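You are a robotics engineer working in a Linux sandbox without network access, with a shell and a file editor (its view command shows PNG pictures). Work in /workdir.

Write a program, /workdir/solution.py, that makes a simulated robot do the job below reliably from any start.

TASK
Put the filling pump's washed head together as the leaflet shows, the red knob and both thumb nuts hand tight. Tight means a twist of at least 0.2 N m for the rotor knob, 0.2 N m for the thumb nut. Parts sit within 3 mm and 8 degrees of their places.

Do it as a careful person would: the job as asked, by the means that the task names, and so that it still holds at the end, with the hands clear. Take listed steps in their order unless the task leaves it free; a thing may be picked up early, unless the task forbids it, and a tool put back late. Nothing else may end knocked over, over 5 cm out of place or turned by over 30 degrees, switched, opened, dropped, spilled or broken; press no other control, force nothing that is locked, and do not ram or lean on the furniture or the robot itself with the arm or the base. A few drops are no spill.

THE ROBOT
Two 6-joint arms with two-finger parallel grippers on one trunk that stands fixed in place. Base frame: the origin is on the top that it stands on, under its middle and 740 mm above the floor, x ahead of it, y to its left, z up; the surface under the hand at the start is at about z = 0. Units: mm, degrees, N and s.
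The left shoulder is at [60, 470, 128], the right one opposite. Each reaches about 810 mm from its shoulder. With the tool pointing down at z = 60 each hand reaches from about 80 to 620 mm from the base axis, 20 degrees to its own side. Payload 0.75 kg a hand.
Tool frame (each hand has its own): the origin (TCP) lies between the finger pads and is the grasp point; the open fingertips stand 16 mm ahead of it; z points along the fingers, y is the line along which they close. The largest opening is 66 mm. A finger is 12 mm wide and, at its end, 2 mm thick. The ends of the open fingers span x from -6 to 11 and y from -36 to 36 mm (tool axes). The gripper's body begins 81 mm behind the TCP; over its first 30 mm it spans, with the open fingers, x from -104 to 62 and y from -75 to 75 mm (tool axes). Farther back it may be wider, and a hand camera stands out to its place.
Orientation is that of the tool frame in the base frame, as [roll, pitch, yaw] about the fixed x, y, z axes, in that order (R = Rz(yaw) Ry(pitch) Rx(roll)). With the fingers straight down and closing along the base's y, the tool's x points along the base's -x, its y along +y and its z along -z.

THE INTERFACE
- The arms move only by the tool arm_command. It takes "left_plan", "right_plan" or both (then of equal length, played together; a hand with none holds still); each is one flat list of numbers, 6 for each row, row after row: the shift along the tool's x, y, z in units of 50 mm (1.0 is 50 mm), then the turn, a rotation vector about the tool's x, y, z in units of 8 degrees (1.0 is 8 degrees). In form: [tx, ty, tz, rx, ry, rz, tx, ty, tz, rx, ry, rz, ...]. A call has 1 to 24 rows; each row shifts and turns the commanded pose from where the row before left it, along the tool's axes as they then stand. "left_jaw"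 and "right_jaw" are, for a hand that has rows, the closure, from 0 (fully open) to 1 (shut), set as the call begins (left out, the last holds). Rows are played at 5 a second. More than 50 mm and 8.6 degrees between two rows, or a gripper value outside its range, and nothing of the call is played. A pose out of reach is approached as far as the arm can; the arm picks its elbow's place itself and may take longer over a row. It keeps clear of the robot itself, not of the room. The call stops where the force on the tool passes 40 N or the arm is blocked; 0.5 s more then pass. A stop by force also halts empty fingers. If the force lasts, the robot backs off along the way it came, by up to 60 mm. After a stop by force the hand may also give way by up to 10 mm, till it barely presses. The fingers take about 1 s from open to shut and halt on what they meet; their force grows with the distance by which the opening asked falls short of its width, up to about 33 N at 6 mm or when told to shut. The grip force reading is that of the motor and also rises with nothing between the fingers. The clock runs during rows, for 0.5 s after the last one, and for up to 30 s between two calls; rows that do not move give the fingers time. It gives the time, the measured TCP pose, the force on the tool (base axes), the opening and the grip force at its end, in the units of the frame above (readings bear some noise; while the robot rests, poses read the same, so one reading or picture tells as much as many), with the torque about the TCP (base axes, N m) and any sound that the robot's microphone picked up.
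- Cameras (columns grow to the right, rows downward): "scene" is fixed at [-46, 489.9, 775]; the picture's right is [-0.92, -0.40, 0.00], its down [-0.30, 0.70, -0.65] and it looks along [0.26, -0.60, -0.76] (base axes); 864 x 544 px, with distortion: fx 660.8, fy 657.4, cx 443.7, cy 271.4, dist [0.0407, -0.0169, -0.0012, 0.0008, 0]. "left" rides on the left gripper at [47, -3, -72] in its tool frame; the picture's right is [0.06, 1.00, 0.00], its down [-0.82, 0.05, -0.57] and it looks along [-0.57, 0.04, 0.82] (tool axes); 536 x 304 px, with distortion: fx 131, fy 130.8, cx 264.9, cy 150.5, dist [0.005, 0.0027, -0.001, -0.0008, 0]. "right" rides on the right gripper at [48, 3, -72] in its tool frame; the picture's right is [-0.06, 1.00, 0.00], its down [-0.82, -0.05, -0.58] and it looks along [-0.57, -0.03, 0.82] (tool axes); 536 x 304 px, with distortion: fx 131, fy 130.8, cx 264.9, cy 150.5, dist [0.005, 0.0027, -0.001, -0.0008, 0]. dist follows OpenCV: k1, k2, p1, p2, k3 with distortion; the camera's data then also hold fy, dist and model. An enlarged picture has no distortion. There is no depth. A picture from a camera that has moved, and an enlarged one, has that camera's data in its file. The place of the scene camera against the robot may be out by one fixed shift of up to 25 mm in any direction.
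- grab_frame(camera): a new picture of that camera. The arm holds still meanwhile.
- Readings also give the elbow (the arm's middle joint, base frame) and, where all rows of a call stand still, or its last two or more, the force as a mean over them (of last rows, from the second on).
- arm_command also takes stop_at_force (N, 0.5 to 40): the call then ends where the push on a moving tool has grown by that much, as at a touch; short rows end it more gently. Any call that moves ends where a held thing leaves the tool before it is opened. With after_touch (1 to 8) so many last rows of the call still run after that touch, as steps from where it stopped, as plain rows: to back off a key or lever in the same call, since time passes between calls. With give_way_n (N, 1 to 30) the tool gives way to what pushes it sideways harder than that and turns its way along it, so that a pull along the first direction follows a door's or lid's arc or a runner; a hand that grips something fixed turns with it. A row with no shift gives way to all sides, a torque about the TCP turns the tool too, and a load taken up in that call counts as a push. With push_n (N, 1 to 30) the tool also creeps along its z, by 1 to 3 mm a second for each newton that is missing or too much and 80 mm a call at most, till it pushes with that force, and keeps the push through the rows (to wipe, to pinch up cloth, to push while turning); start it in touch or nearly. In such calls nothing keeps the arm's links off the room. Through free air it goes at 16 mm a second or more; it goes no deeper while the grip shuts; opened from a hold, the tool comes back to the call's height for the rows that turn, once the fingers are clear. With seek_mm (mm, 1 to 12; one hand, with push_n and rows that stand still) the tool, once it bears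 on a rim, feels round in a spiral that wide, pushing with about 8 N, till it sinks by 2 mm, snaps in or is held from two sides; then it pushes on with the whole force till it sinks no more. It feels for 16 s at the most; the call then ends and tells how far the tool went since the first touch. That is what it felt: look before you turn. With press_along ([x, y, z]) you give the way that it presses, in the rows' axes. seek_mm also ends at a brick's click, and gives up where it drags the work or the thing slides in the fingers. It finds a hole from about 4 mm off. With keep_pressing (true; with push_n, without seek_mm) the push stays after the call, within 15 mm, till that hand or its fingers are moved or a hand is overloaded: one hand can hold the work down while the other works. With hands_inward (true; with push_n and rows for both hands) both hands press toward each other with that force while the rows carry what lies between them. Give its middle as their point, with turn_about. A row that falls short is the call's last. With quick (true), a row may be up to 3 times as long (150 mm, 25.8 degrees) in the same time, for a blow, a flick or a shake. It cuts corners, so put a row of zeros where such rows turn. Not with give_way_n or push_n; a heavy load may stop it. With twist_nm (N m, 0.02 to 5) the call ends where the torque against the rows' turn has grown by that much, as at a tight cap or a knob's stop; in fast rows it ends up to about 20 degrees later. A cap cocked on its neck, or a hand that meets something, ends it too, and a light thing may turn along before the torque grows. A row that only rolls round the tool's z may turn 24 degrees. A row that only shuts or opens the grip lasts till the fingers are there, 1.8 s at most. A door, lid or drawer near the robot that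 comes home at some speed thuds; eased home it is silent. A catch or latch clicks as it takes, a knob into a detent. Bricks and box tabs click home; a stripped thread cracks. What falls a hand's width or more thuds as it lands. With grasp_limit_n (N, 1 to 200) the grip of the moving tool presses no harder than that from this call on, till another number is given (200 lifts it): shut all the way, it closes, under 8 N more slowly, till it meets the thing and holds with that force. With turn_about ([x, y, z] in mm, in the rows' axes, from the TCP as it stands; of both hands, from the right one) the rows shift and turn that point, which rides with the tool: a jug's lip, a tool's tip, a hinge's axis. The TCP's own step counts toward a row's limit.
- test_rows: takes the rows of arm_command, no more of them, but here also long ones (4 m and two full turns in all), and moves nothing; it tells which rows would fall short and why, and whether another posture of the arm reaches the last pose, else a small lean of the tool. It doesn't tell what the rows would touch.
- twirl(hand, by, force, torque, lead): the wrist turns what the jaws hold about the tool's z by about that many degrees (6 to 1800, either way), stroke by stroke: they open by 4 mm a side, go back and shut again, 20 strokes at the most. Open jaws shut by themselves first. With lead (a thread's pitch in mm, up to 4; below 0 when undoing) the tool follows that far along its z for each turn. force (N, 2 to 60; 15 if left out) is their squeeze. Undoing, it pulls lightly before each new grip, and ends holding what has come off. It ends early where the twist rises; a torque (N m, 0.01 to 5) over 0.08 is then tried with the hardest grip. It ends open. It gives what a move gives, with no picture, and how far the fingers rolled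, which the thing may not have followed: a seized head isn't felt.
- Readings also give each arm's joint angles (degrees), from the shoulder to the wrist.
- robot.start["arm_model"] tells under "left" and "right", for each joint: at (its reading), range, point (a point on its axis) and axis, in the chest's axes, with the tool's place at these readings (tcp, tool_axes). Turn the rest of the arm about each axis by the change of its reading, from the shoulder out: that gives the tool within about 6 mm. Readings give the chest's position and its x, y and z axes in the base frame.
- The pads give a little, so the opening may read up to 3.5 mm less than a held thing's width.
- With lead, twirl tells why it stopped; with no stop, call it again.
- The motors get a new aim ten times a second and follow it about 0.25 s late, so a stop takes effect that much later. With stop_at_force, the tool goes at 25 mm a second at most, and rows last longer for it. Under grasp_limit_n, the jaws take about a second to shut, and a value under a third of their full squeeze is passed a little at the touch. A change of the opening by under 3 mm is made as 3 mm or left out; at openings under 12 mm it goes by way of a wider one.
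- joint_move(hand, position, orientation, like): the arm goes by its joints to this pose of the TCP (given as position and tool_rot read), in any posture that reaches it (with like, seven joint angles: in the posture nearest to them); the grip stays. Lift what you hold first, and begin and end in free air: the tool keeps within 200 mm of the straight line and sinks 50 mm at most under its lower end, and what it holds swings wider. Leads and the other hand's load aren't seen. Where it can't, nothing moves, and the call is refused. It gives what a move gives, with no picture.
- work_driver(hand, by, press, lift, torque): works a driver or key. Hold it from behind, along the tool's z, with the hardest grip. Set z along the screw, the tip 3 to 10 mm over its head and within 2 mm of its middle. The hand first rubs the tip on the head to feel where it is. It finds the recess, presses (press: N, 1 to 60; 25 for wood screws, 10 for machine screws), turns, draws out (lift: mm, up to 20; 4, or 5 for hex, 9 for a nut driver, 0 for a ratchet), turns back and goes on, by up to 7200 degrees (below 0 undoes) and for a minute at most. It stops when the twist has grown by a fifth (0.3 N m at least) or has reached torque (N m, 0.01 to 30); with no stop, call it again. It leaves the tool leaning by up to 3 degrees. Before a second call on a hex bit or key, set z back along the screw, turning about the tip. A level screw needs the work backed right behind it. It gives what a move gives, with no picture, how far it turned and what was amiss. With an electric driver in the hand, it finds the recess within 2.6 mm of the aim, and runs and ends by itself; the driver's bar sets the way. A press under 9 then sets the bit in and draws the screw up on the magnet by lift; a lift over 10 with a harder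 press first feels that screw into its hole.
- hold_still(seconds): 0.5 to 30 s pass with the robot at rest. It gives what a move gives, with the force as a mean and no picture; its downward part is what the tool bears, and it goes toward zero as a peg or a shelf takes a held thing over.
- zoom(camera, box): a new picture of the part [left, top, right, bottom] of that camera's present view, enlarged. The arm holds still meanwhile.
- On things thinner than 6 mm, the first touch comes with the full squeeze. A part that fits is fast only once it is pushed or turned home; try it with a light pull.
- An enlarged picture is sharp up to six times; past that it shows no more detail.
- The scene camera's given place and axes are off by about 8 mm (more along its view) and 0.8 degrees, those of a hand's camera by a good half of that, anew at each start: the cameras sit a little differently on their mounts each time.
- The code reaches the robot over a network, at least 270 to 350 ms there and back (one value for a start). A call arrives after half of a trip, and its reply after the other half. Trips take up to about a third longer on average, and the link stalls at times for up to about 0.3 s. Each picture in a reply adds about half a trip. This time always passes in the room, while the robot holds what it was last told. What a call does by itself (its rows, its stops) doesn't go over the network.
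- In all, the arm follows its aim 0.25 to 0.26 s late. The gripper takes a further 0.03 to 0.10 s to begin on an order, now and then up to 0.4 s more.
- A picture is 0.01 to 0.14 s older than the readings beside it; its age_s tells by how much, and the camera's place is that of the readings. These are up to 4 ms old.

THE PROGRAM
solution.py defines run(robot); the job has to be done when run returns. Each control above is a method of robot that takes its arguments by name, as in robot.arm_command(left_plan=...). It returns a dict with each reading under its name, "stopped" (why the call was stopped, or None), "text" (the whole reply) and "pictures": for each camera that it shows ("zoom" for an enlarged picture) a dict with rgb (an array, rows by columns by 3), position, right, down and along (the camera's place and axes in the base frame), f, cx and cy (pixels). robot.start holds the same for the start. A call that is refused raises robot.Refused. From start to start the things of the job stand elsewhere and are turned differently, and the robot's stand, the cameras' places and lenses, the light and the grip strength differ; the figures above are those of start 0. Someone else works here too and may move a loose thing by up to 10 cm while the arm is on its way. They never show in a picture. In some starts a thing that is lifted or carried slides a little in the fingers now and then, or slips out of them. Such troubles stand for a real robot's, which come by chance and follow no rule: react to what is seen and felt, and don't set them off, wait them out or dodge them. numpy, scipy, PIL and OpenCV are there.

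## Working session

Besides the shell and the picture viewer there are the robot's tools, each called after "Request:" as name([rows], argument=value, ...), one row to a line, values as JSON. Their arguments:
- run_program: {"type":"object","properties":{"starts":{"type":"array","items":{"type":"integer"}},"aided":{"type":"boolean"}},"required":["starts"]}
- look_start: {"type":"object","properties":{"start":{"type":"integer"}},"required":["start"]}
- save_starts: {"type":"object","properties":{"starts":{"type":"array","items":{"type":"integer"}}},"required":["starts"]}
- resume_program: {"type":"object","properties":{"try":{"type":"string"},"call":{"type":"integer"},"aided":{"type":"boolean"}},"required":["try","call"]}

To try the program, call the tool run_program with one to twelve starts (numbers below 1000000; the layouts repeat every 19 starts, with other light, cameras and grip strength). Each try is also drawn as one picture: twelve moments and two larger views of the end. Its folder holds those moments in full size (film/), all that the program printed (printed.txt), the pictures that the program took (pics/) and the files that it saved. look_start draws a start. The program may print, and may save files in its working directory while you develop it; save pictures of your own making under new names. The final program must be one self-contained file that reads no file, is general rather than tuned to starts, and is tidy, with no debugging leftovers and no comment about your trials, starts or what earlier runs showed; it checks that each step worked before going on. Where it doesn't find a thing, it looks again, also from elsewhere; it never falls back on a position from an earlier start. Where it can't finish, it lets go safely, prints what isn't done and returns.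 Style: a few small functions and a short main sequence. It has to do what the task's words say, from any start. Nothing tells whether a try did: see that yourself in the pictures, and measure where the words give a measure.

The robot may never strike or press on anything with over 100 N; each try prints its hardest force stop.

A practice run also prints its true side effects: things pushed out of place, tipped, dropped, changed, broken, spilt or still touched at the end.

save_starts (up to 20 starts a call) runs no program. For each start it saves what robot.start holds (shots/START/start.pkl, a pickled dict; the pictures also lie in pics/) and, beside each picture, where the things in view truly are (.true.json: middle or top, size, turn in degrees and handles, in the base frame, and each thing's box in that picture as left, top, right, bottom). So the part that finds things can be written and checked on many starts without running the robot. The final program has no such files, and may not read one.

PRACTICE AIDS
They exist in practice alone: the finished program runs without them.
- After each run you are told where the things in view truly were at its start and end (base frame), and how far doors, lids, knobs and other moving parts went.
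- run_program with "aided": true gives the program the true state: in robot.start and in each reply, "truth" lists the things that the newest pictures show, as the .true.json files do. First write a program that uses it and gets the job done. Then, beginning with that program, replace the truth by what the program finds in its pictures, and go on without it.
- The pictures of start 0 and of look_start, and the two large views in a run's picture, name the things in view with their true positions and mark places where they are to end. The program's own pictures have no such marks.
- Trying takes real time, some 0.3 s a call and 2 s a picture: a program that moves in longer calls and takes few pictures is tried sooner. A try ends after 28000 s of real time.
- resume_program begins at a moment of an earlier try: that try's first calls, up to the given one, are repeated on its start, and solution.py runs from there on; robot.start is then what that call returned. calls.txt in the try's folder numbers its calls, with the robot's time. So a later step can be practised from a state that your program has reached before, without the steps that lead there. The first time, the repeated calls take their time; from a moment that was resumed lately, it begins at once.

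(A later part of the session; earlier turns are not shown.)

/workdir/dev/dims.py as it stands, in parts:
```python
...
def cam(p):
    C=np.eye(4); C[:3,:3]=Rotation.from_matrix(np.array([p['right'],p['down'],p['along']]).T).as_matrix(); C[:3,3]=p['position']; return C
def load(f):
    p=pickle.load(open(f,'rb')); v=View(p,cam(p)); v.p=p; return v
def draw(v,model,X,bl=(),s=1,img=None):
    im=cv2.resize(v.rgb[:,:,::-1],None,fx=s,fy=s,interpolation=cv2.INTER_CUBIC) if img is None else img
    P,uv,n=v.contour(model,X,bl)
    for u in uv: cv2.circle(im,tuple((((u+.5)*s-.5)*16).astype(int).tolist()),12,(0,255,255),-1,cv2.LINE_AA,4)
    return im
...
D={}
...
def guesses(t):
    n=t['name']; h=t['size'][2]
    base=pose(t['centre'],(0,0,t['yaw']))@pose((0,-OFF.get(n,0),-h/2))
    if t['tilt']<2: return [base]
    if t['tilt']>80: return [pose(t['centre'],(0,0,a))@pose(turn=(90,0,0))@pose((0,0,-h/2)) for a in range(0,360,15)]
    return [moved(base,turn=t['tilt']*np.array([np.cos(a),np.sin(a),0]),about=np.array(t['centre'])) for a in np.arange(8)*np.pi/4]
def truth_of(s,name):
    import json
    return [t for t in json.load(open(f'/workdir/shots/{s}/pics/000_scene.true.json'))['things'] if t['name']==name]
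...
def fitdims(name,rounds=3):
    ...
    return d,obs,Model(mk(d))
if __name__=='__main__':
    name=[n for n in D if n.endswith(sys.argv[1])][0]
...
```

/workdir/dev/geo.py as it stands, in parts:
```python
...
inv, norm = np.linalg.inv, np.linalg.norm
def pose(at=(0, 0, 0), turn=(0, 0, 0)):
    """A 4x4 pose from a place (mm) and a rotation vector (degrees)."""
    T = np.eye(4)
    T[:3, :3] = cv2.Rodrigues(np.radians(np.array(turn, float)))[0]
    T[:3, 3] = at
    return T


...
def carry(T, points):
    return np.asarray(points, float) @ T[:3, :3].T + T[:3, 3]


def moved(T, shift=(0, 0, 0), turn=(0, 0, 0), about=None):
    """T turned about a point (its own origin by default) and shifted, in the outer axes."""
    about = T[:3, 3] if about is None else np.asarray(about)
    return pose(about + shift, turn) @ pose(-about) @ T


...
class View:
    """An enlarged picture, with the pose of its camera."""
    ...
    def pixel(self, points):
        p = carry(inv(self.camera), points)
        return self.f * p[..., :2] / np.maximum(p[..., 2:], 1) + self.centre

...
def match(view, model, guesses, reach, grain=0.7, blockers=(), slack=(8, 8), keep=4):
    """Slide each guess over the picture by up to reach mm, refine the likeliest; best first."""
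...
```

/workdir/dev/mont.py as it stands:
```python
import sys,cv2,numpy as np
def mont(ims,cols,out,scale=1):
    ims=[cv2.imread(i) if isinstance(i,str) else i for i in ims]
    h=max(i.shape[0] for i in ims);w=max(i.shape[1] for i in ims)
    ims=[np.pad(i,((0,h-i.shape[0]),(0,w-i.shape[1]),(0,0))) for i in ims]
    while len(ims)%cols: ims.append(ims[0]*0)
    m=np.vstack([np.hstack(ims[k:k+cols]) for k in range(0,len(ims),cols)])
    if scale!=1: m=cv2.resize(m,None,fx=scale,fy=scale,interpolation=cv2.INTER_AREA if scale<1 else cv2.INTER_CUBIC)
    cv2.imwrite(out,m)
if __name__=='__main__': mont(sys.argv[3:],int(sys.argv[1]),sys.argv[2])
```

Request:
run_program(starts=[3,9,14], aided=true)

```text
start 3: the program ran to its end; ended at 225 s after 191 calls; force stops 0; side effects: none; picture: runs/006_start3/film.png
truly, at the start (base frame, mm): filling pump middle [230.0, -52.0, 62.0], turned -94.0 degrees; pump rotor middle [273.0, 255.0, 26.0], turned 83.0 degrees; pump roller middle [135.0, 247.0, 16.0], turned -14.0 degrees; pump roller middle [199.0, 226.0, 16.0], turned 123.0 degrees; pump roller middle [165.0, 142.0, 16.0], turned -90.0 degrees; pump roller middle [127.0, 138.0, 16.0], turned -169.0 degrees; rotor disc middle [335.0, 153.0, 10.0], turned -113.0 degrees; tube track middle [298.0, -361.0, 29.0], turned -60.0 degrees; pump cover middle [162.0, -218.0, 19.0], turned -4.0 degrees; rotor knob middle [159.0, 79.0, 16.0], turned 140.0 degrees; thumb nut middle [217.0, 165.0, 13.0], turned -90.0 degrees; thumb nut middle [214.0, 93.0, 13.0], turned 85.0 degrees; filling pump leaflet middle [496.0, 24.0, 133.0], turned -92.0 degrees; rotor parts board middle [225.0, 165.0, 8.0], turned -90.0 degrees; teal t-shirt middle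 [493.0, 377.0, 44.0], its own corners (two of the hem, then the upper outer ends) [[587.0, 386.0, 4.0], [483.0, 358.0, 2.0], [574.0, 506.0, 12.0], [562.0, 318.0, 1.0]], the middle of its top edge [383.0, 410.0, 5.0], 12% lying open; track parts board middle [235.0, -265.0, 3.0], turned -90.0 degrees
truly, at the end (base frame, mm): filling pump middle [230.0, -52.0, 62.0], turned -94.0 degrees; pump rotor middle [273.0, 255.0, 26.0], turned 83.0 degrees; pump roller middle [135.0, 247.0, 16.0], turned -14.0 degrees; pump roller middle [199.0, 226.0, 16.0], turned 123.0 degrees; pump roller middle [165.0, 142.0, 16.0], turned -90.0 degrees; pump roller middle [127.0, 138.0, 16.0], turned -169.0 degrees; rotor disc middle [335.0, 153.0, 10.0], turned -113.0 degrees; tube track middle [298.0, -361.0, 29.0], turned -60.0 degrees; pump cover middle [162.0, -218.0, 19.0], turned -4.0 degrees; rotor knob middle [159.0, 79.0, 16.0], turned 140.0 degrees; thumb nut middle [217.0, 165.0, 13.0], turned -90.0 degrees; thumb nut middle [214.0, 93.0, 13.0], turned 85.0 degrees; track parts board middle [235.0, -265.0, 3.0], turned -90.0 degrees; filling pump leaflet middle [496.0, 24.0, 133.0], turned -92.0 degrees; rotor parts board middle [225.0, 165.0, 8.0], turned -90.0 degrees; teal t-shirt middle [493.0, 377.0, 44.0], its own corners (two of the hem, then the upper outer ends) [[587.0, 386.0, 4.0], [483.0, 358.0, 2.0], [574.0, 506.0, 12.0], [562.0, 318.0, 1.0]], the middle of its top edge [383.0, 410.0, 5.0], 12% lying open

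start 9: the program ran to its end; ended at 234 s after 191 calls; force stops 0; side effects: none; picture: runs/006_start9/film.png
truly, at the start (base frame, mm): filling pump middle [171.0, -37.0, 62.0], turned -89.0 degrees; pump rotor middle [265.0, 258.0, 26.0], turned 32.0 degrees; pump roller middle [138.0, 259.0, 16.0], turned -115.0 degrees; pump roller middle [177.0, 175.0, 16.0], turned 169.0 degrees; pump roller middle [278.0, 121.0, 16.0], turned 67.0 degrees; pump roller middle [50.0, 174.0, 8.0], turned 85.0 degrees; rotor disc middle [197.0, 102.0, 11.0], turned 91.0 degrees; tube track middle [308.0, -327.0, 29.0], turned 14.0 degrees; pump cover middle [117.0, -287.0, 19.0], turned -68.0 degrees; rotor knob middle [75.0, 216.0, 16.0], turned 32.0 degrees; thumb nut middle [248.0, 182.0, 13.0], turned -91.0 degrees; thumb nut middle [80.0, 134.0, 13.0], turned 93.0 degrees; green t-shirt middle [431.0, -494.0, 46.0], its own corners (two of the hem, then the upper outer ends) [[333.0, -451.0, 2.0], [365.0, -470.0, 1.0], [335.0, -534.0, 30.0], [335.0, -519.0, 4.0]], the middle of its top edge [490.0, -515.0, 79.0], 12% lying open; teal t-shirt middle [443.0, 377.0, 44.0], its own corners (two of the hem, then the upper outer ends) [[537.0, 386.0, 4.0], [433.0, 358.0, 2.0], [524.0, 506.0, 12.0], [512.0, 318.0, 1.0]], the middle of its top edge [333.0, 410.0, 5.0], 12% lying open; rotor parts board middle [175.0, 165.0, 8.0], turned -90.0 degrees; track parts board middle [185.0, -265.0, 3.0], turned -90.0 degrees
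truly, at the end (base frame, mm): filling pump middle [171.0, -37.0, 62.0], turned -89.0 degrees; pump rotor middle [265.0, 258.0, 26.0], turned 32.0 degrees; pump roller middle [138.0, 259.0, 16.0], turned -115.0 degrees; pump roller middle [177.0, 175.0, 16.0], turned 169.0 degrees; pump roller middle [278.0, 121.0, 16.0], turned 67.0 degrees; pump roller middle [50.0, 174.0, 8.0], turned 85.0 degrees; rotor disc middle [197.0, 102.0, 11.0], turned 91.0 degrees; tube track middle [308.0, -327.0, 29.0], turned 14.0 degrees; pump cover middle [117.0, -287.0, 19.0], turned -68.0 degrees; rotor knob middle [75.0, 216.0, 16.0], turned 32.0 degrees; thumb nut middle [248.0, 182.0, 13.0], turned -91.0 degrees; thumb nut middle [80.0, 134.0, 13.0], turned 93.0 degrees; rotor parts board middle [175.0, 165.0, 8.0], turned -90.0 degrees; teal t-shirt middle [443.0, 377.0, 44.0], its own corners (two of the hem, then the upper outer ends) [[537.0, 386.0, 4.0], [433.0, 358.0, 2.0], [524.0, 506.0, 12.0], [512.0, 318.0, 1.0]], the middle of its top edge [333.0, 410.0, 5.0], 12% lying open; track parts board middle [185.0, -265.0, 3.0], turned -90.0 degrees; filling pump leaflet middle [453.0, -17.0, 133.0], turned -86.0 degrees

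start 14: the program ran to its end; ended at 236 s after 191 calls; force stops 0; side effects: none; picture: runs/006_start14/film.png
truly, at the start (base frame, mm): filling pump middle [226.0, -55.0, 62.0], turned -85.0 degrees; pump rotor middle [282.0, 256.0, 26.0], turned -64.0 degrees; pump roller middle [151.0, 277.0, 8.0], turned -3.0 degrees; pump roller middle [111.0, 161.0, 10.0], turned 176.0 degrees; pump roller middle [165.0, 142.0, 16.0], turned -90.0 degrees; pump roller middle [148.0, 89.0, 16.0], turned -25.0 degrees; rotor disc middle [341.0, 177.0, 9.0], turned -4.0 degrees; tube track middle [317.0, -265.0, 29.0], turned 84.0 degrees; pump cover middle [126.0, -242.0, 19.0], turned 17.0 degrees; rotor knob middle [106.0, 211.0, 10.0], turned 42.0 degrees; thumb nut middle [217.0, 165.0, 13.0], turned -90.0 degrees; thumb nut middle [217.0, 105.0, 13.0], turned -90.0 degrees; teal t-shirt middle [493.0, 377.0, 44.0], its own corners (two of the hem, then the upper outer ends) [[587.0, 386.0, 4.0], [483.0, 358.0, 2.0], [574.0, 506.0, 12.0], [562.0, 318.0, 1.0]], the middle of its top edge [383.0, 410.0, 5.0], 12% lying open; green t-shirt middle [481.0, -494.0, 46.0], its own corners (two of the hem, then the upper outer ends) [[383.0, -451.0, 2.0], [415.0, -470.0, 1.0], [385.0, -534.0, 30.0], [385.0, -519.0, 4.0]], the middle of its top edge [540.0, -515.0, 79.0], 12% lying open; rotor parts board middle [225.0, 165.0, 8.0], turned -90.0 degrees; track parts board middle [235.0, -265.0, 3.0], turned -90.0 degrees
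truly, at the end (base frame, mm): filling pump middle [226.0, -55.0, 62.0], turned -85.0 degrees; pump rotor middle [282.0, 256.0, 26.0], turned -64.0 degrees; pump roller middle [151.0, 277.0, 8.0], turned -3.0 degrees; pump roller middle [111.0, 161.0, 10.0], turned 176.0 degrees; pump roller middle [165.0, 142.0, 16.0], turned -90.0 degrees; pump roller middle [148.0, 89.0, 16.0], turned -25.0 degrees; rotor disc middle [341.0, 177.0, 9.0], turned -4.0 degrees; tube track middle [317.0, -265.0, 29.0], turned 84.0 degrees; pump cover middle [126.0, -242.0, 19.0], turned 17.0 degrees; rotor knob middle [106.0, 211.0, 10.0], turned 42.0 degrees; thumb nut middle [217.0, 165.0, 13.0], turned -90.0 degrees; thumb nut middle [217.0, 105.0, 13.0], turned -90.0 degrees; rotor parts board middle [225.0, 165.0, 8.0], turned -90.0 degrees; track parts board middle [235.0, -265.0, 3.0], turned -90.0 degrees; filling pump leaflet middle [518.0, -106.0, 133.0], turned -89.0 degrees; teal t-shirt middle [493.0, 377.0, 44.0], its own corners (two of the hem, then the upper outer ends) [[587.0, 386.0, 4.0], [483.0, 358.0, 2.0], [574.0, 506.0, 12.0], [562.0, 318.0, 1.0]], the middle of its top edge [383.0, 410.0, 5.0], 12% lying open
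```

```bash
cd /workdir; python3 - <<'E'
import pickle,numpy as np
import importlib.util
print(importlib.util.find_spec('matplotlib'))
import cv2
ims=[]
for s in (3,9,14):
  o=pickle.load(open(f'runs/006_start{s}/out.pkl','rb'))
  for k in (0,1):
    row=[]
    sel=[x for x in o if x[0].endswith(str(k))]
    c=np.array([x[2] for x in sel]); q=np.array([x[3] for x in sel]); tag=[x[0] for x in sel]
    for j in range(6):
        im=np.full((160,260,3),255,np.uint8)
        P=lambda a,b:(int(130+a*48),int(80-b*30))
        for g in (-2,-1,0,1,2): cv2.line(im,P(-3,g),P(3,g),(220,220,220) if g else (150,150,150))
        dq=q[:,j]-c[:,j]; x=c[:,j]-c[0,j]
        for i in range(1,len(sel)):
            if tag[i][:5]=='sweep': cv2.line(im,P(x[i-1],dq[i-1]),P(x[i],dq[i]),(200,0,0))
            elif tag[i][:4]=='rand': cv2.circle(im,P((q[i,j]-q[i-1,j])*0.8,dq[i]),2,(0,0,255),-1)
            else: cv2.circle(im,P((q[i,j]-q[i-1,j])*0.8,dq[i]),2,(0,160,0),-1)
        cv2.putText(im,f's{s} p{k} j{j}',(2,12),0,.4,(0,0,0)); row.append(im)
    ims.append(np.hstack(row))
cv2.imwrite('/tmp/m.png',np.vstack(ims))
E
```

```text
None
```

View /tmp/m.png

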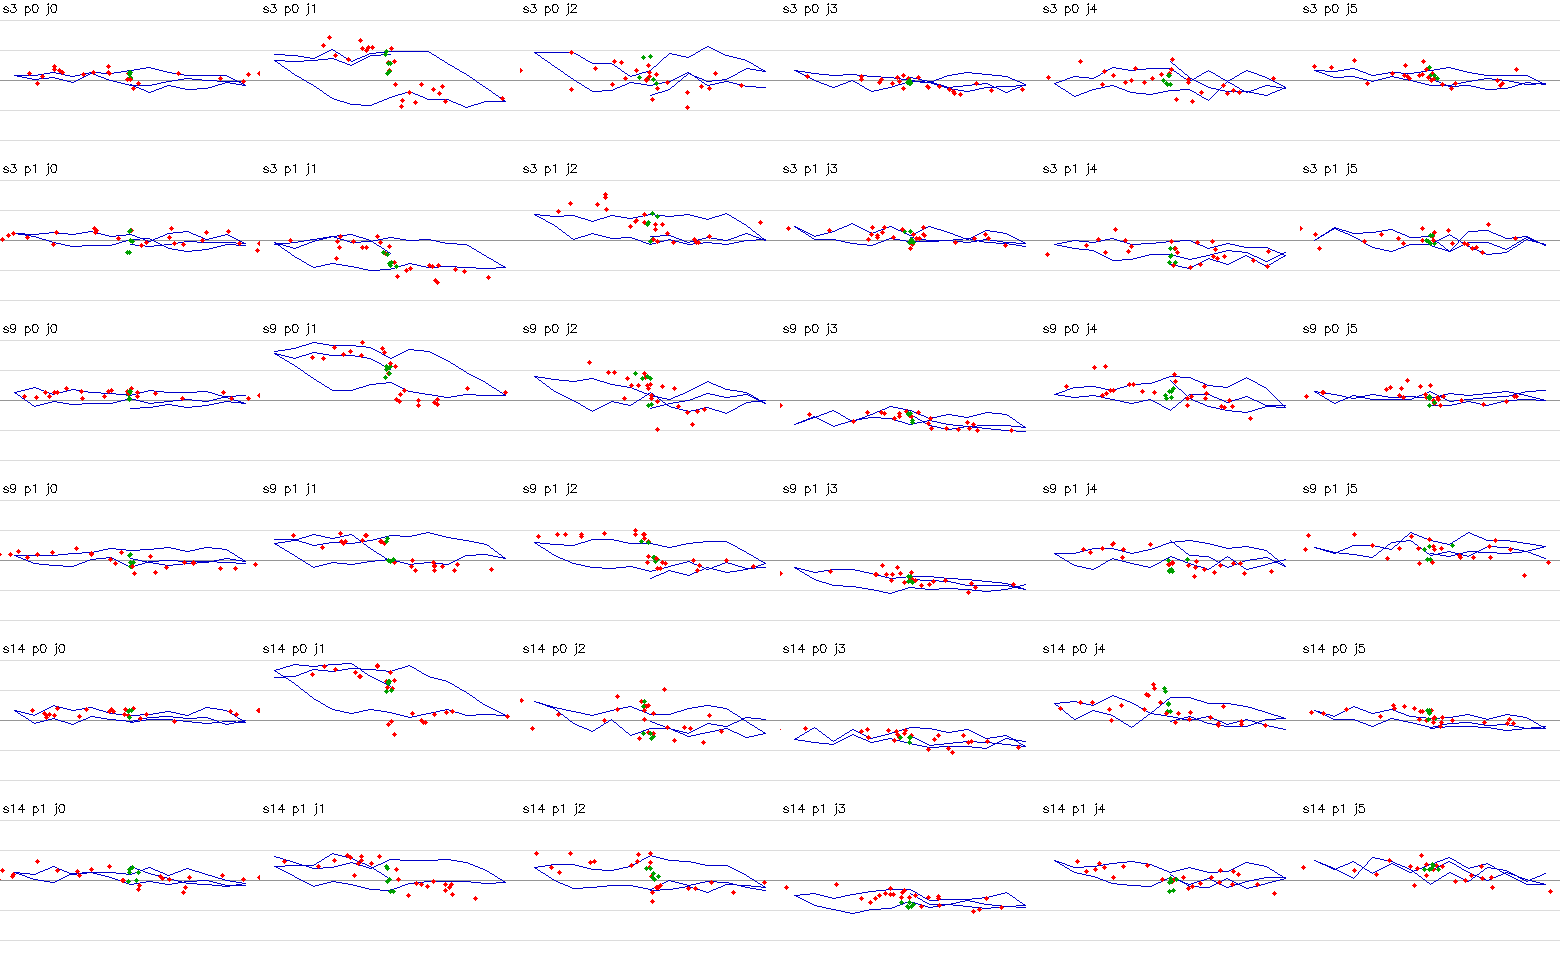

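```bash
cd /workdir; python3 - <<'E'
import pickle,numpy as np
np.set_printoptions(suppress=True,linewidth=200)
o=pickle.load(open(f'runs/006_start9/out.pkl','rb'))
for i,x in enumerate(o[:60]):
    if i<24 or x[0][:4]=='hold' or o[i+1][0][:4]=='hold':
        print(x[0],x[1],(x[2]-o[0][2]).round(2),(x[3]-o[0][2]).round(2),np.array(x[4])[[0,1,3,4,5,6]],x[5])
E
```

```text
sweep0 6.7 [0. 0. 0. 0. 0. 0.] [-0.28  1.01 -0.29 -0.49  0.64 -0.18] [66.5 20.7 70.2 -0.5 90.5 36.6] [4.3, 10.7, 4.6]
sweep0 7.7 [ 0.4 -0.4  0.4  0.4  0.4  0.4] [ 0.14  0.98  0.28 -0.46  0.46  0.23] [67.  20.6 70.8 -0.5 90.4 37.1] [5.2, 11.4, 1.7]
sweep0 8.8 [ 0.8 -0.8  0.8  0.8  0.8  0.8] [ 0.66  0.69  0.77 -0.2   0.59  0.74] [67.4 20.3 71.3 -0.1 90.5 37.5] [6.0, 15.2, 2.9]
sweep0 9.9 [ 1.2 -1.2  1.2  1.2  1.2  1.2] [0.96 0.27 1.42 0.32 0.84 1.03] [67.8 19.9 71.9  0.3 90.8 37.9] [6.3, 13.1, 0.2]
sweep0 11.0 [ 1.6 -1.6  1.6  1.6  1.6  1.6] [ 1.43 -0.03  1.69  0.74  1.19  1.59] [68.2 19.6 72.2  0.7 91.1 38.3] [6.4, 14.6, 1.7]
sweep0 12.1 [ 2. -2.  2.  2.  2.  2.] [ 1.95 -0.63  2.18  1.13  1.78  2.02] [68.7 19.  72.7  1.2 91.6 38.8] [5.8, 14.2, 1.3]
sweep0 13.2 [ 2.4 -2.4  2.4  2.4  2.4  2.4] [ 2.3  -0.87  2.28  1.49  2.15  2.37] [69.1 18.8 72.8  1.5 92.  39.1] [6.6, 15.7, 2.3]
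sweep0 14.2 [ 2. -2.  2.  2.  2.  2.] [ 2.07 -0.84  2.25  1.52  2.38  2.14] [68.9 18.8 72.8  1.5 92.2 38.9] [-0.5, -3.7, -4.6]
sweep0 15.2 [ 1.6 -1.6  1.6  1.6  1.6  1.6] [ 1.9  -0.89  1.95  1.19  2.35  1.87] [68.7 18.8 72.4  1.2 92.2 38.7] [-3.1, -8.2, -5.0]
sweep0 16.3 [ 1.2 -1.2  1.2  1.2  1.2  1.2] [ 1.43 -0.87  1.82  0.62  1.62  1.41] [68.2 18.8 72.3  0.7 91.5 38.2] [-4.6, -10.5, -2.9]
sweep0 17.3 [ 0.8 -0.8  0.8  0.8  0.8  0.8] [ 1.06 -0.48  1.1   0.33  1.28  0.95] [67.9 19.1 71.7  0.4 91.1 37.7] [-4.0, -8.2, -2.3]
sweep0 18.4 [ 0.4 -0.4  0.4  0.4  0.4  0.4] [ 0.71  0.1   0.42 -0.22  1.16  0.6 ] [67.5 19.8 70.9 -0.2 91.  37.3] [-5.3, -11.5, -3.8]
sweep0 19.4 [0. 0. 0. 0. 0. 0.] [ 0.17  0.59  0.15 -0.36  0.79  0.06] [66.9 20.3 70.6 -0.3 90.7 36.7] [-5.4, -11.6, -4.6]
sweep0 20.4 [-0.4  0.4 -0.4 -0.4 -0.4 -0.4] [-0.17  0.67  0.03 -0.62  0.13 -0.27] [66.6 20.3 70.5 -0.6 90.  36.4] [-5.4, -11.8, -3.8]
sweep0 21.5 [-0.8  0.8 -0.8 -0.8 -0.8 -0.8] [-0.53  0.99 -0.27 -1.29 -0.28 -0.71] [66.2 20.6 70.2 -1.2 89.6 36. ] [-5.5, -12.7, -3.5]
sweep0 22.6 [-1.2  1.2 -1.2 -1.2 -1.2 -1.2] [-0.85  1.27 -0.47 -1.92 -0.89 -1.  ] [66.  21.  70.  -1.9 89.1 35.7] [-6.3, -11.9, -3.1]
sweep0 23.6 [-1.6  1.6 -1.6 -1.6 -1.6 -1.6] [-1.41  1.78 -0.98 -1.95 -1.14 -1.55] [65.4 21.5 69.4 -1.9 88.8 35.2] [-5.5, -10.8, -3.2]
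sweep0 24.7 [-2.  2. -2. -2. -2. -2.] [-1.6   2.15 -1.3  -2.6  -1.6  -1.8 ] [65.2 21.8 69.2 -2.5 88.3 34.9] [-5.7, -11.7, -2.8]
sweep0 25.9 [-2.4  2.4 -2.4 -2.4 -2.4 -2.4] [-2.15  2.54 -1.63 -3.21 -2.22 -2.11] [64.6 22.2 68.8 -3.1 87.7 34.6] [-3.9, -6.0, -1.6]
sweep0 27.0 [-2.  2. -2. -2. -2. -2.] [-2.2   2.57 -1.7  -2.54 -1.91 -2.1 ] [64.6 22.2 68.8 -2.5 88.  34.6] [-0.7, -1.3, -0.8]
sweep0 28.1 [-1.6  1.6 -1.6 -1.6 -1.6 -1.6] [-1.64  2.51 -1.62 -2.49 -1.46 -1.46] [65.1 22.2 68.8 -2.4 88.5 35.2] [2.8, 2.7, -0.1]
sweep0 29.2 [-1.2  1.2 -1.2 -1.2 -1.2 -1.2] [-1.35  2.52 -1.59 -1.9  -1.17 -1.19] [65.5 22.2 68.8 -1.9 88.8 35.5] [4.1, 9.5, 2.1]
sweep0 30.2 [-0.8  0.8 -0.8 -0.8 -0.8 -0.8] [-0.92  2.41 -0.86 -1.39 -0.91 -0.78] [65.9 22.2 69.5 -1.4 89.1 36. ] [5.8, 11.9, 1.4]
sweep0 31.2 [-0.4  0.4 -0.4 -0.4 -0.4 -0.4] [-0.51  2.09 -0.59 -1.03 -0.37 -0.39] [66.3 21.8 69.9 -1.  89.5 36.4] [7.5, 13.7, 1.1]
rand0 47.3 [ 0.41 -1.06  1.5   0.04  0.05  1.11] [ 0.66  0.04  1.29 -0.77  0.28  1.26] [67.4 19.7 71.7 -0.7 90.2 38. ] [3.7, 7.9, 2.6]
hold0 50.1 [ 0.41 -1.06  1.5   0.04  0.05  1.11] [ 0.64  0.03  1.34 -0.71  0.33  1.24] [67.4 19.7 71.8 -0.7 90.3 38. ] [4.0, 9.0, 2.1]
hold0 52.9 [ 0.41 -1.06  1.5   0.04  0.05  1.11] [ 0.6   0.04  1.31 -0.65  0.42  1.2 ] [67.4 19.7 71.8 -0.7 90.3 38. ] [2.9, 7.2, 1.5]
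rand0 61.2 [ 0.84 -1.41 -0.46 -2.17 -1.05 -0.35] [ 1.13 -0.53  0.47 -2.59 -0.76 -0.51] [67.9 19.1 71.  -2.6 89.1 36.3] [-1.4, -2.5, -2.7]
hold0 64.0 [ 0.84 -1.41 -0.46 -2.17 -1.05 -0.35] [ 1.13 -0.54  0.26 -2.63 -0.77 -0.52] [67.9 19.1 70.8 -2.6 89.1 36.3] [-2.1, -2.0, -3.3]
hold0 66.9 [ 0.84 -1.41 -0.46 -2.17 -1.05 -0.35] [ 1.13 -0.65  0.27 -2.67 -0.89 -0.41] [67.9 19.  70.7 -2.6 89.  36.3] [-0.5, -1.2, -3.1]
rand0 75.7 [ 0.83  0.   -1.86 -0.05 -1.26 -1.62] [ 0.89  1.2  -0.6  -0.49 -1.12 -1.5 ] [67.7 20.8 70.  -0.5 88.7 35.3] [0.1, 1.7, -5.3]
hold0 78.5 [ 0.83  0.   -1.86 -0.05 -1.26 -1.62] [ 0.87  1.11 -0.99 -0.53 -1.22 -1.53] [67.7 20.8 69.5 -0.5 88.7 35.3] [-0.8, -1.3, -5.0]
```

```bash
cd /workdir; python3 dev/mont.py 3 /tmp/m.png runs/006_start3/{roll-80,roll6,roll92,roll178,pos00,pos14,pos15,pos16}_*.png 2>/dev/null || python3 dev/mont.py 3 /tmp/m.png runs/006_start3/{roll-80,roll6,roll92,roll178,pos00,pos14}.png runs/006_start9/{pos15,pos16,pos19}.png; python3 dev/mont.py 2 /tmp/m2.png runs/005_start{2,8,15,18}/s_pump.png
```

```text
(no output)
```

View /tmp/m.png

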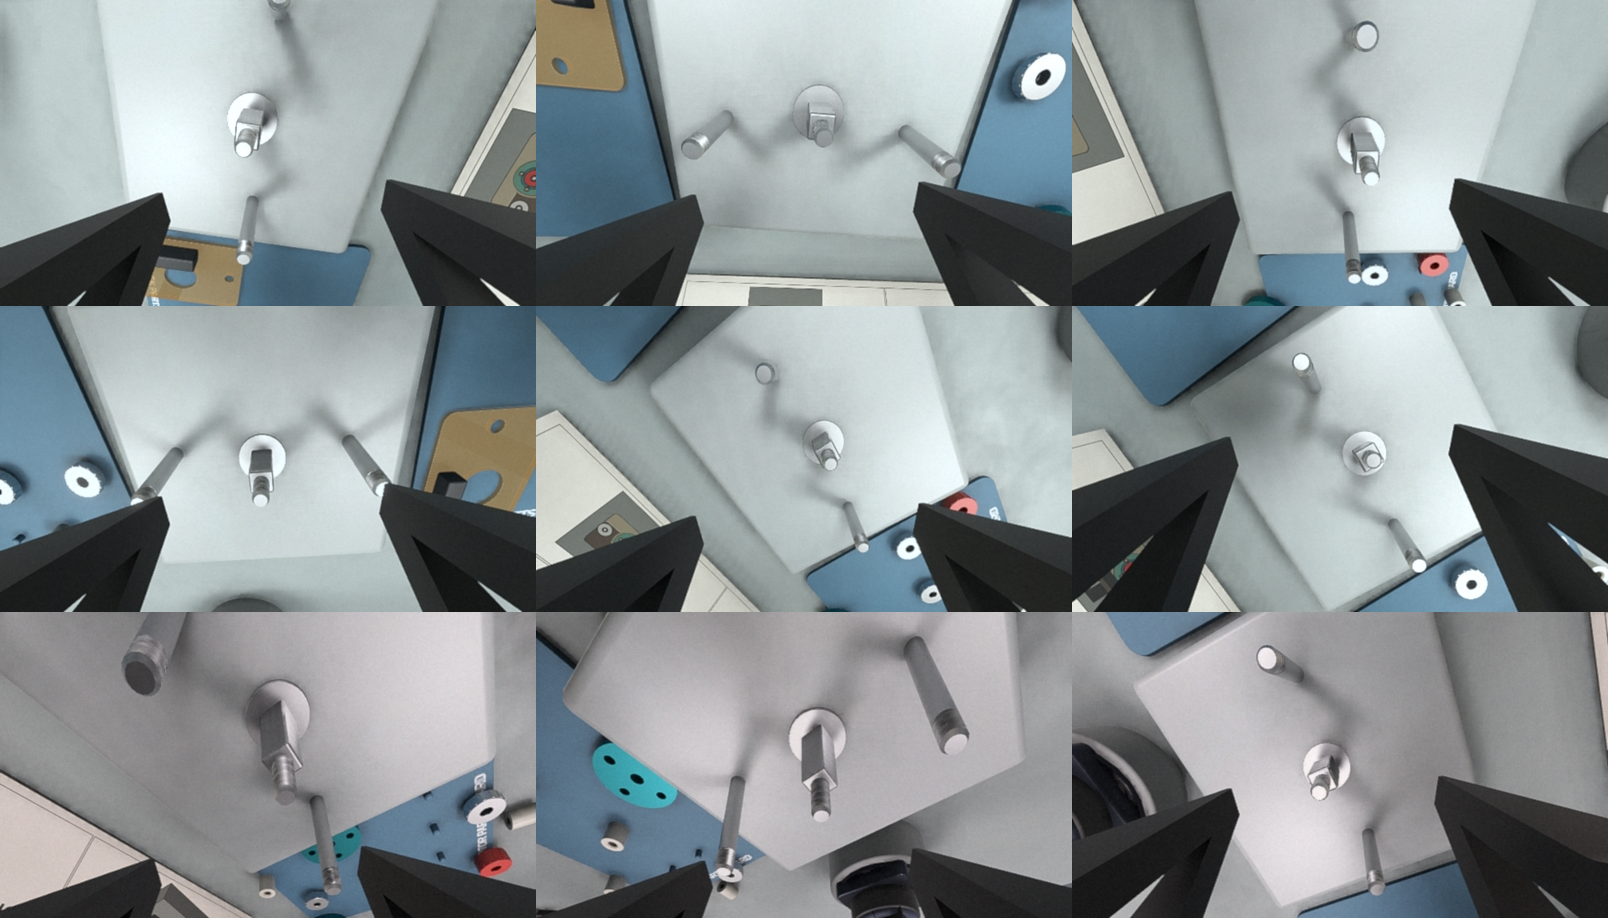

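View /tmp/m2.png

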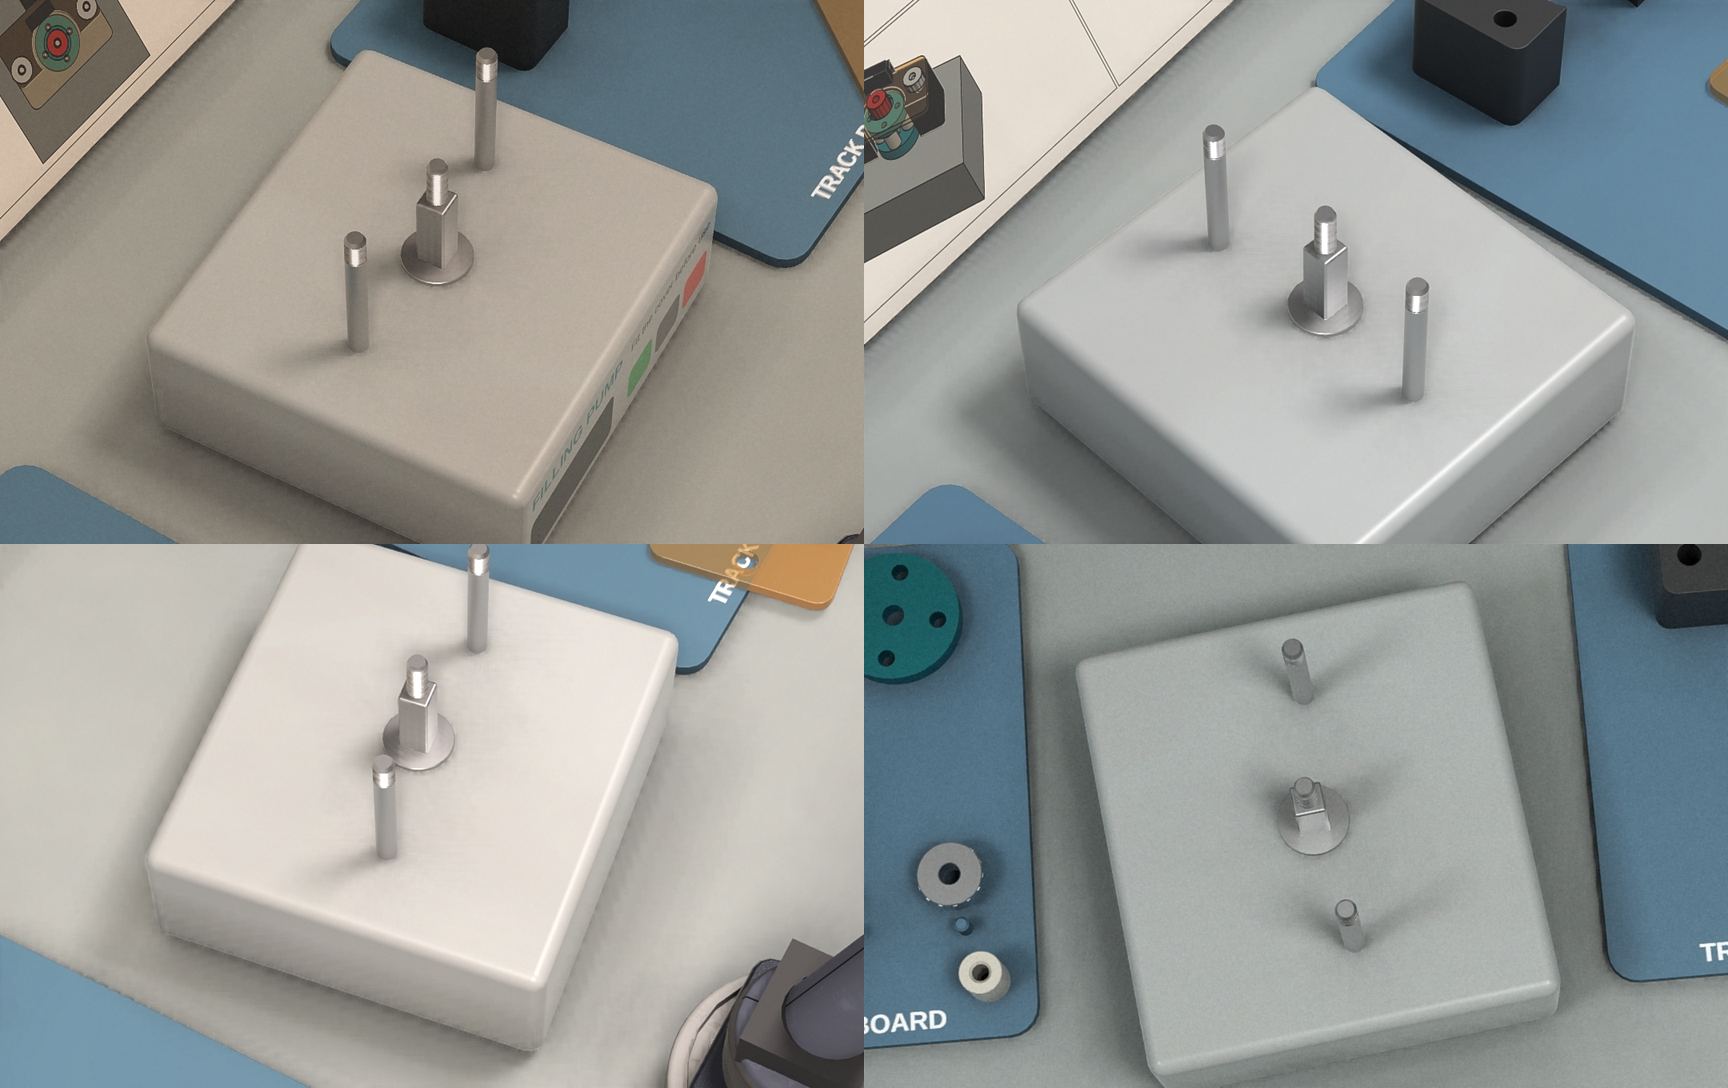

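```bash
cd /workdir/dev; cat > hand.py <<'E'
from geo import *
DOWN = pose(turn=(0, 180, 0))
FINGER = np.array([[17, 125, -35], [17.3, 25.2, -35], [14.5, 18.25, -20], [7.8, 1.6, 16], [7.8, 0, 16],
                   [-2.1, 0, 16], [-15.3, 3.6, -20], [-33.6, 8.6, -70], [-33.6, 125, -70]])


class Fingers:
    """The outline of both fingers as the hand's camera sees it, in the tool's frame."""
    middle = np.array([0, 0, 16])

    def __init__(self, gap):
        self.outlines = [(FINGER + [0, gap / 2, 0]) * [1, side, 1] for side in (1, -1)]

    def edges(self, eye):
        t = np.linspace(0.05, 0.95, 20)[:, None]
        return np.vstack([np.c_[a + t * (b - a), np.tile((b - a) / norm(b - a), (20, 1))]
                          for line in self.outlines for a, b in line[[[2, 3], [4, 5], [5, 6]]]])

    def hides(self, points, eye):
        return np.zeros(len(points), bool)

def calibrate(p):
    mount=inv(p['T'])@cam(p); v=View(p,DOWN@mount)
    X,sc=match(v,Fingers(p['gap']),[moved(DOWN,v.camera[:3,2]*d) for d in range(-15,16,3)],18,slack=(20,0.3))[0]
    return inv(X)@v.camera,sc
def mask(v,T,gap):
    for line in Fingers(gap).outlines:
        uv=np.int32(v.pixel(carry(T,line))); cv2.fillPoly(v.free,[uv],0); cv2.polylines(v.free,[uv],True,0,9)
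def cam(p):
    C=np.eye(4); C[:3,:3]=Rotation.from_matrix(np.array([p['right'],p['down'],p['along']]).T).as_matrix(); C[:3,3]=p['position']; return C
if __name__=='__main__':
    import pickle,glob,time
    for d in sorted(glob.glob('/workdir/runs/00[56]*')):
        for a in 'lr':
            o=[]
            for f in sorted(glob.glob(f'{d}/f{a}_*.pkl')):
                p=pickle.load(open(f,'rb')); t=time.time(); M,sc=calibrate(p); o.append(f"{(M[:3,3]-(inv(p['T'])@cam(p))[:3,3]).round(1)} {sc:.2f}")
            print(d[-11:],a,*o,round(time.time()-t,2))
E
python3 hand.py
```

```text
005_start14 l [-6.3  1.8  4.4] 0.95 [-6.3  1.7  4.7] 0.96 [-5.7  2.1  3. ] 0.96 0.03
005_start14 r [-0.5  4.5 -6.1] 0.93 [-0.8  4.7 -5.9] 0.95 [ 0.1  4.5 -7.6] 0.91 0.03
005_start15 l [0.  0.7 1.5] 0.90 [-0.   0.3  1.7] 0.91 [0.1 0.6 1.3] 0.93 0.03
005_start15 r [  0.1   0.8 -11.3] 0.92 [ -0.2   0.8 -11. ] 0.96 [  0.7   0.6 -11.9] 0.89 0.03
005_start18 l [ 3.3  1.6 -3.8] 0.92 [ 3.1  1.5 -4. ] 0.96 [ 3.   1.6 -4.1] 0.92 0.02
005_start18 r [ 3.2 -0.8  3.2] 0.76 [ 3. -1.  3.] 0.98 [ 4.2 -0.8  1.9] 0.73 0.02
/005_start2 l [-3.9  1.9  3.7] 0.94 [-4.   2.2  3.9] 0.95 [-3.5  2.2  2.5] 0.94 0.02
/005_start2 r [-0.5 -3.2 -1.7] 0.88 [-0.4 -3.3 -1.2] 0.93 [ 0.1 -3.4 -3.1] 0.92 0.02
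/005_start4 l [ 6.6  2.8 -5.4] 0.97 [ 6.4  2.9 -4.6] 0.97 [ 6.5  2.4 -4.8] 0.97 0.02
/005_start4 r [0.2 0.5 0.2] 0.93 [-0.3  0.3  1. ] 0.90 [0.2 0.6 0.6] 0.91 0.02
/005_start8 l [ 4.  -0.9 -4.6] 0.96 [ 3.6 -0.8 -4.1] 0.97 [ 3.9 -0.5 -4.8] 0.95 0.02
/005_start8 r [-3.8 -6.4  4.5] 0.87 [-4.  -6.6  5. ] 0.87 [-4.  -6.5  4.4] 0.88 0.02
006_start14 l 0.02
006_start14 r [ 0.4  3.6 -5.7] 0.89 [ 0.7  3.5 -6.5] 0.90 0.02
/006_start3 l 0.02
/006_start3 r [-5.  -2.3  7.8] 0.95 [-5.3 -2.5  7.7] 0.88 0.02
/006_start9 l 0.02
/006_start9 r [-0.7  3.3  2. ] 0.95 [0.1 3.1 0.5] 0.96 0.02
```

```bash
cd /workdir/dev; cat > pumpfit.py <<'E'
import dims
from dims import *
from hand import calibrate,mask,DOWN
def given(s,side):
    st=pickle.load(open(f'/workdir/shots/{s}/start.pkl','rb'))
    T=np.eye(4);T[:3,:3]=Rotation.from_euler('xyz',st[side+'_tool_rot'],degrees=True).as_matrix();T[:3,3]=st[side+'_position']
    return inv(T)@cam(st['pictures'][side])
def views(d,pat):
    s=int(d.split('start')[1]); G=given(s,'right'); p=pickle.load(open(d+'/fr_open.pkl','rb')); p['T']=cam(p)@inv(G); M,_=calibrate(p)
    for f in sorted(glob.glob(d+'/'+pat)):
        p=pickle.load(open(f,'rb')); T=cam(p)@inv(G); v=View(p,T@M); v.T=T; v.M=M; mask(v,T,p['gap']); yield f,v,s
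def gather(name,model):
    out=[]
    for d in sorted(glob.glob('/workdir/runs/00[56]*')):
        for f,v,s in list(views(d,'p[uo][ms]*.pkl'))+(list(views(d,'roll[-0-9]*.pkl'))):
            t=truth_of(s,name)[0]; X=guesses(t)[0]
            c=carry(X,[0,0,90])
            X,sc=match(v,model,[moved(X,(0,0,dz),(0,0,a),c) for a in (-6,-3,0,3,6) for dz in (-12,0,12)],30,grain=1.2,slack=(15,8),keep=6)[0]
            out.append([v,X,sc,f,t])
    return out
if __name__=='__main__':
    dims.gather=gather
    d0,mk,_=D['filling pump']; d0.update(z=62,fr=13.7,fz=64.5,sq=5.9,sz=97,tr=3.9,tz=115.5,s=50)
    d,obs,m=fitdims('filling pump',6)
    bad=sorted(obs,key=lambda o:o[2])
    mont([draw(o[0],m,o[1]) for o in bad[:6]+bad[60::25][:3]],3,'/tmp/m.png')
    pickle.dump([(o[3],o[1],o[2],o[4],o[0].T) for o in obs],open('/tmp/obs_pump.pkl','wb'))
E
time python3 pumpfit.py
```

```text
filling pump {'z': 62.9, 'fr': 13.59, 'fz': 64.11, 'sq': 5.68, 'sz': 97.35, 'tr': 3.95, 'tz': 115.41, 's': 50.0, 'sy': 5.97, 'sr': 3.96, 'H': 124.0, 'b': 1.03} scores [0.66, 0.63, 0.79, 0.84, 0.64, 0.75, 0.54, 0.67, 0.79, 0.86, 0.68, 0.73, 0.64, 0.4, 0.76, 0.74, 0.62, 0.71, 0.63, 0.69, 0.85, 0.85, 0.63, 0.75, 0.63, 0.72, 0.86, 0.85, 0.41, 0.73, 0.69, 0.29, 0.79, 0.7, 0.65, 0.68, 0.76, 0.75, 0.69, 0.67, 0.69, 0.74, 0.7, 0.69, 0.68, 0.7, 0.7, 0.71, 0.75, 0.7, 0.75, 0.66, 0.79, 0.72, 0.78, 0.49, 0.65, 0.68, 0.83, 0.83, 0.82, 0.68, 0.68, 0.77, 0.67, 0.67, 0.66, 0.67, 0.68, 0.68, 0.73, 0.69, 0.66, 0.69, 0.71, 0.68, 0.74, 0.68, 0.75, 0.66, 0.82, 0.83, 0.81, 0.33, 0.7, 0.28, 0.81, 0.85, 0.84, 0.71, 0.67, 0.81, 0.69, 0.71, 0.69, 0.7, 0.69, 0.7, 0.7, 0.68, 0.67, 0.68, 0.72, 0.69, 0.72, 0.68, 0.8, 0.64, 0.81, 0.8, 0.83, 0.85, 0.68, 0.76, 0.85, 0.84, 0.83, 0.67, 0.65, 0.75]
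real	0m23.854s
user	0m23.284s
sys	0m0.654s
```

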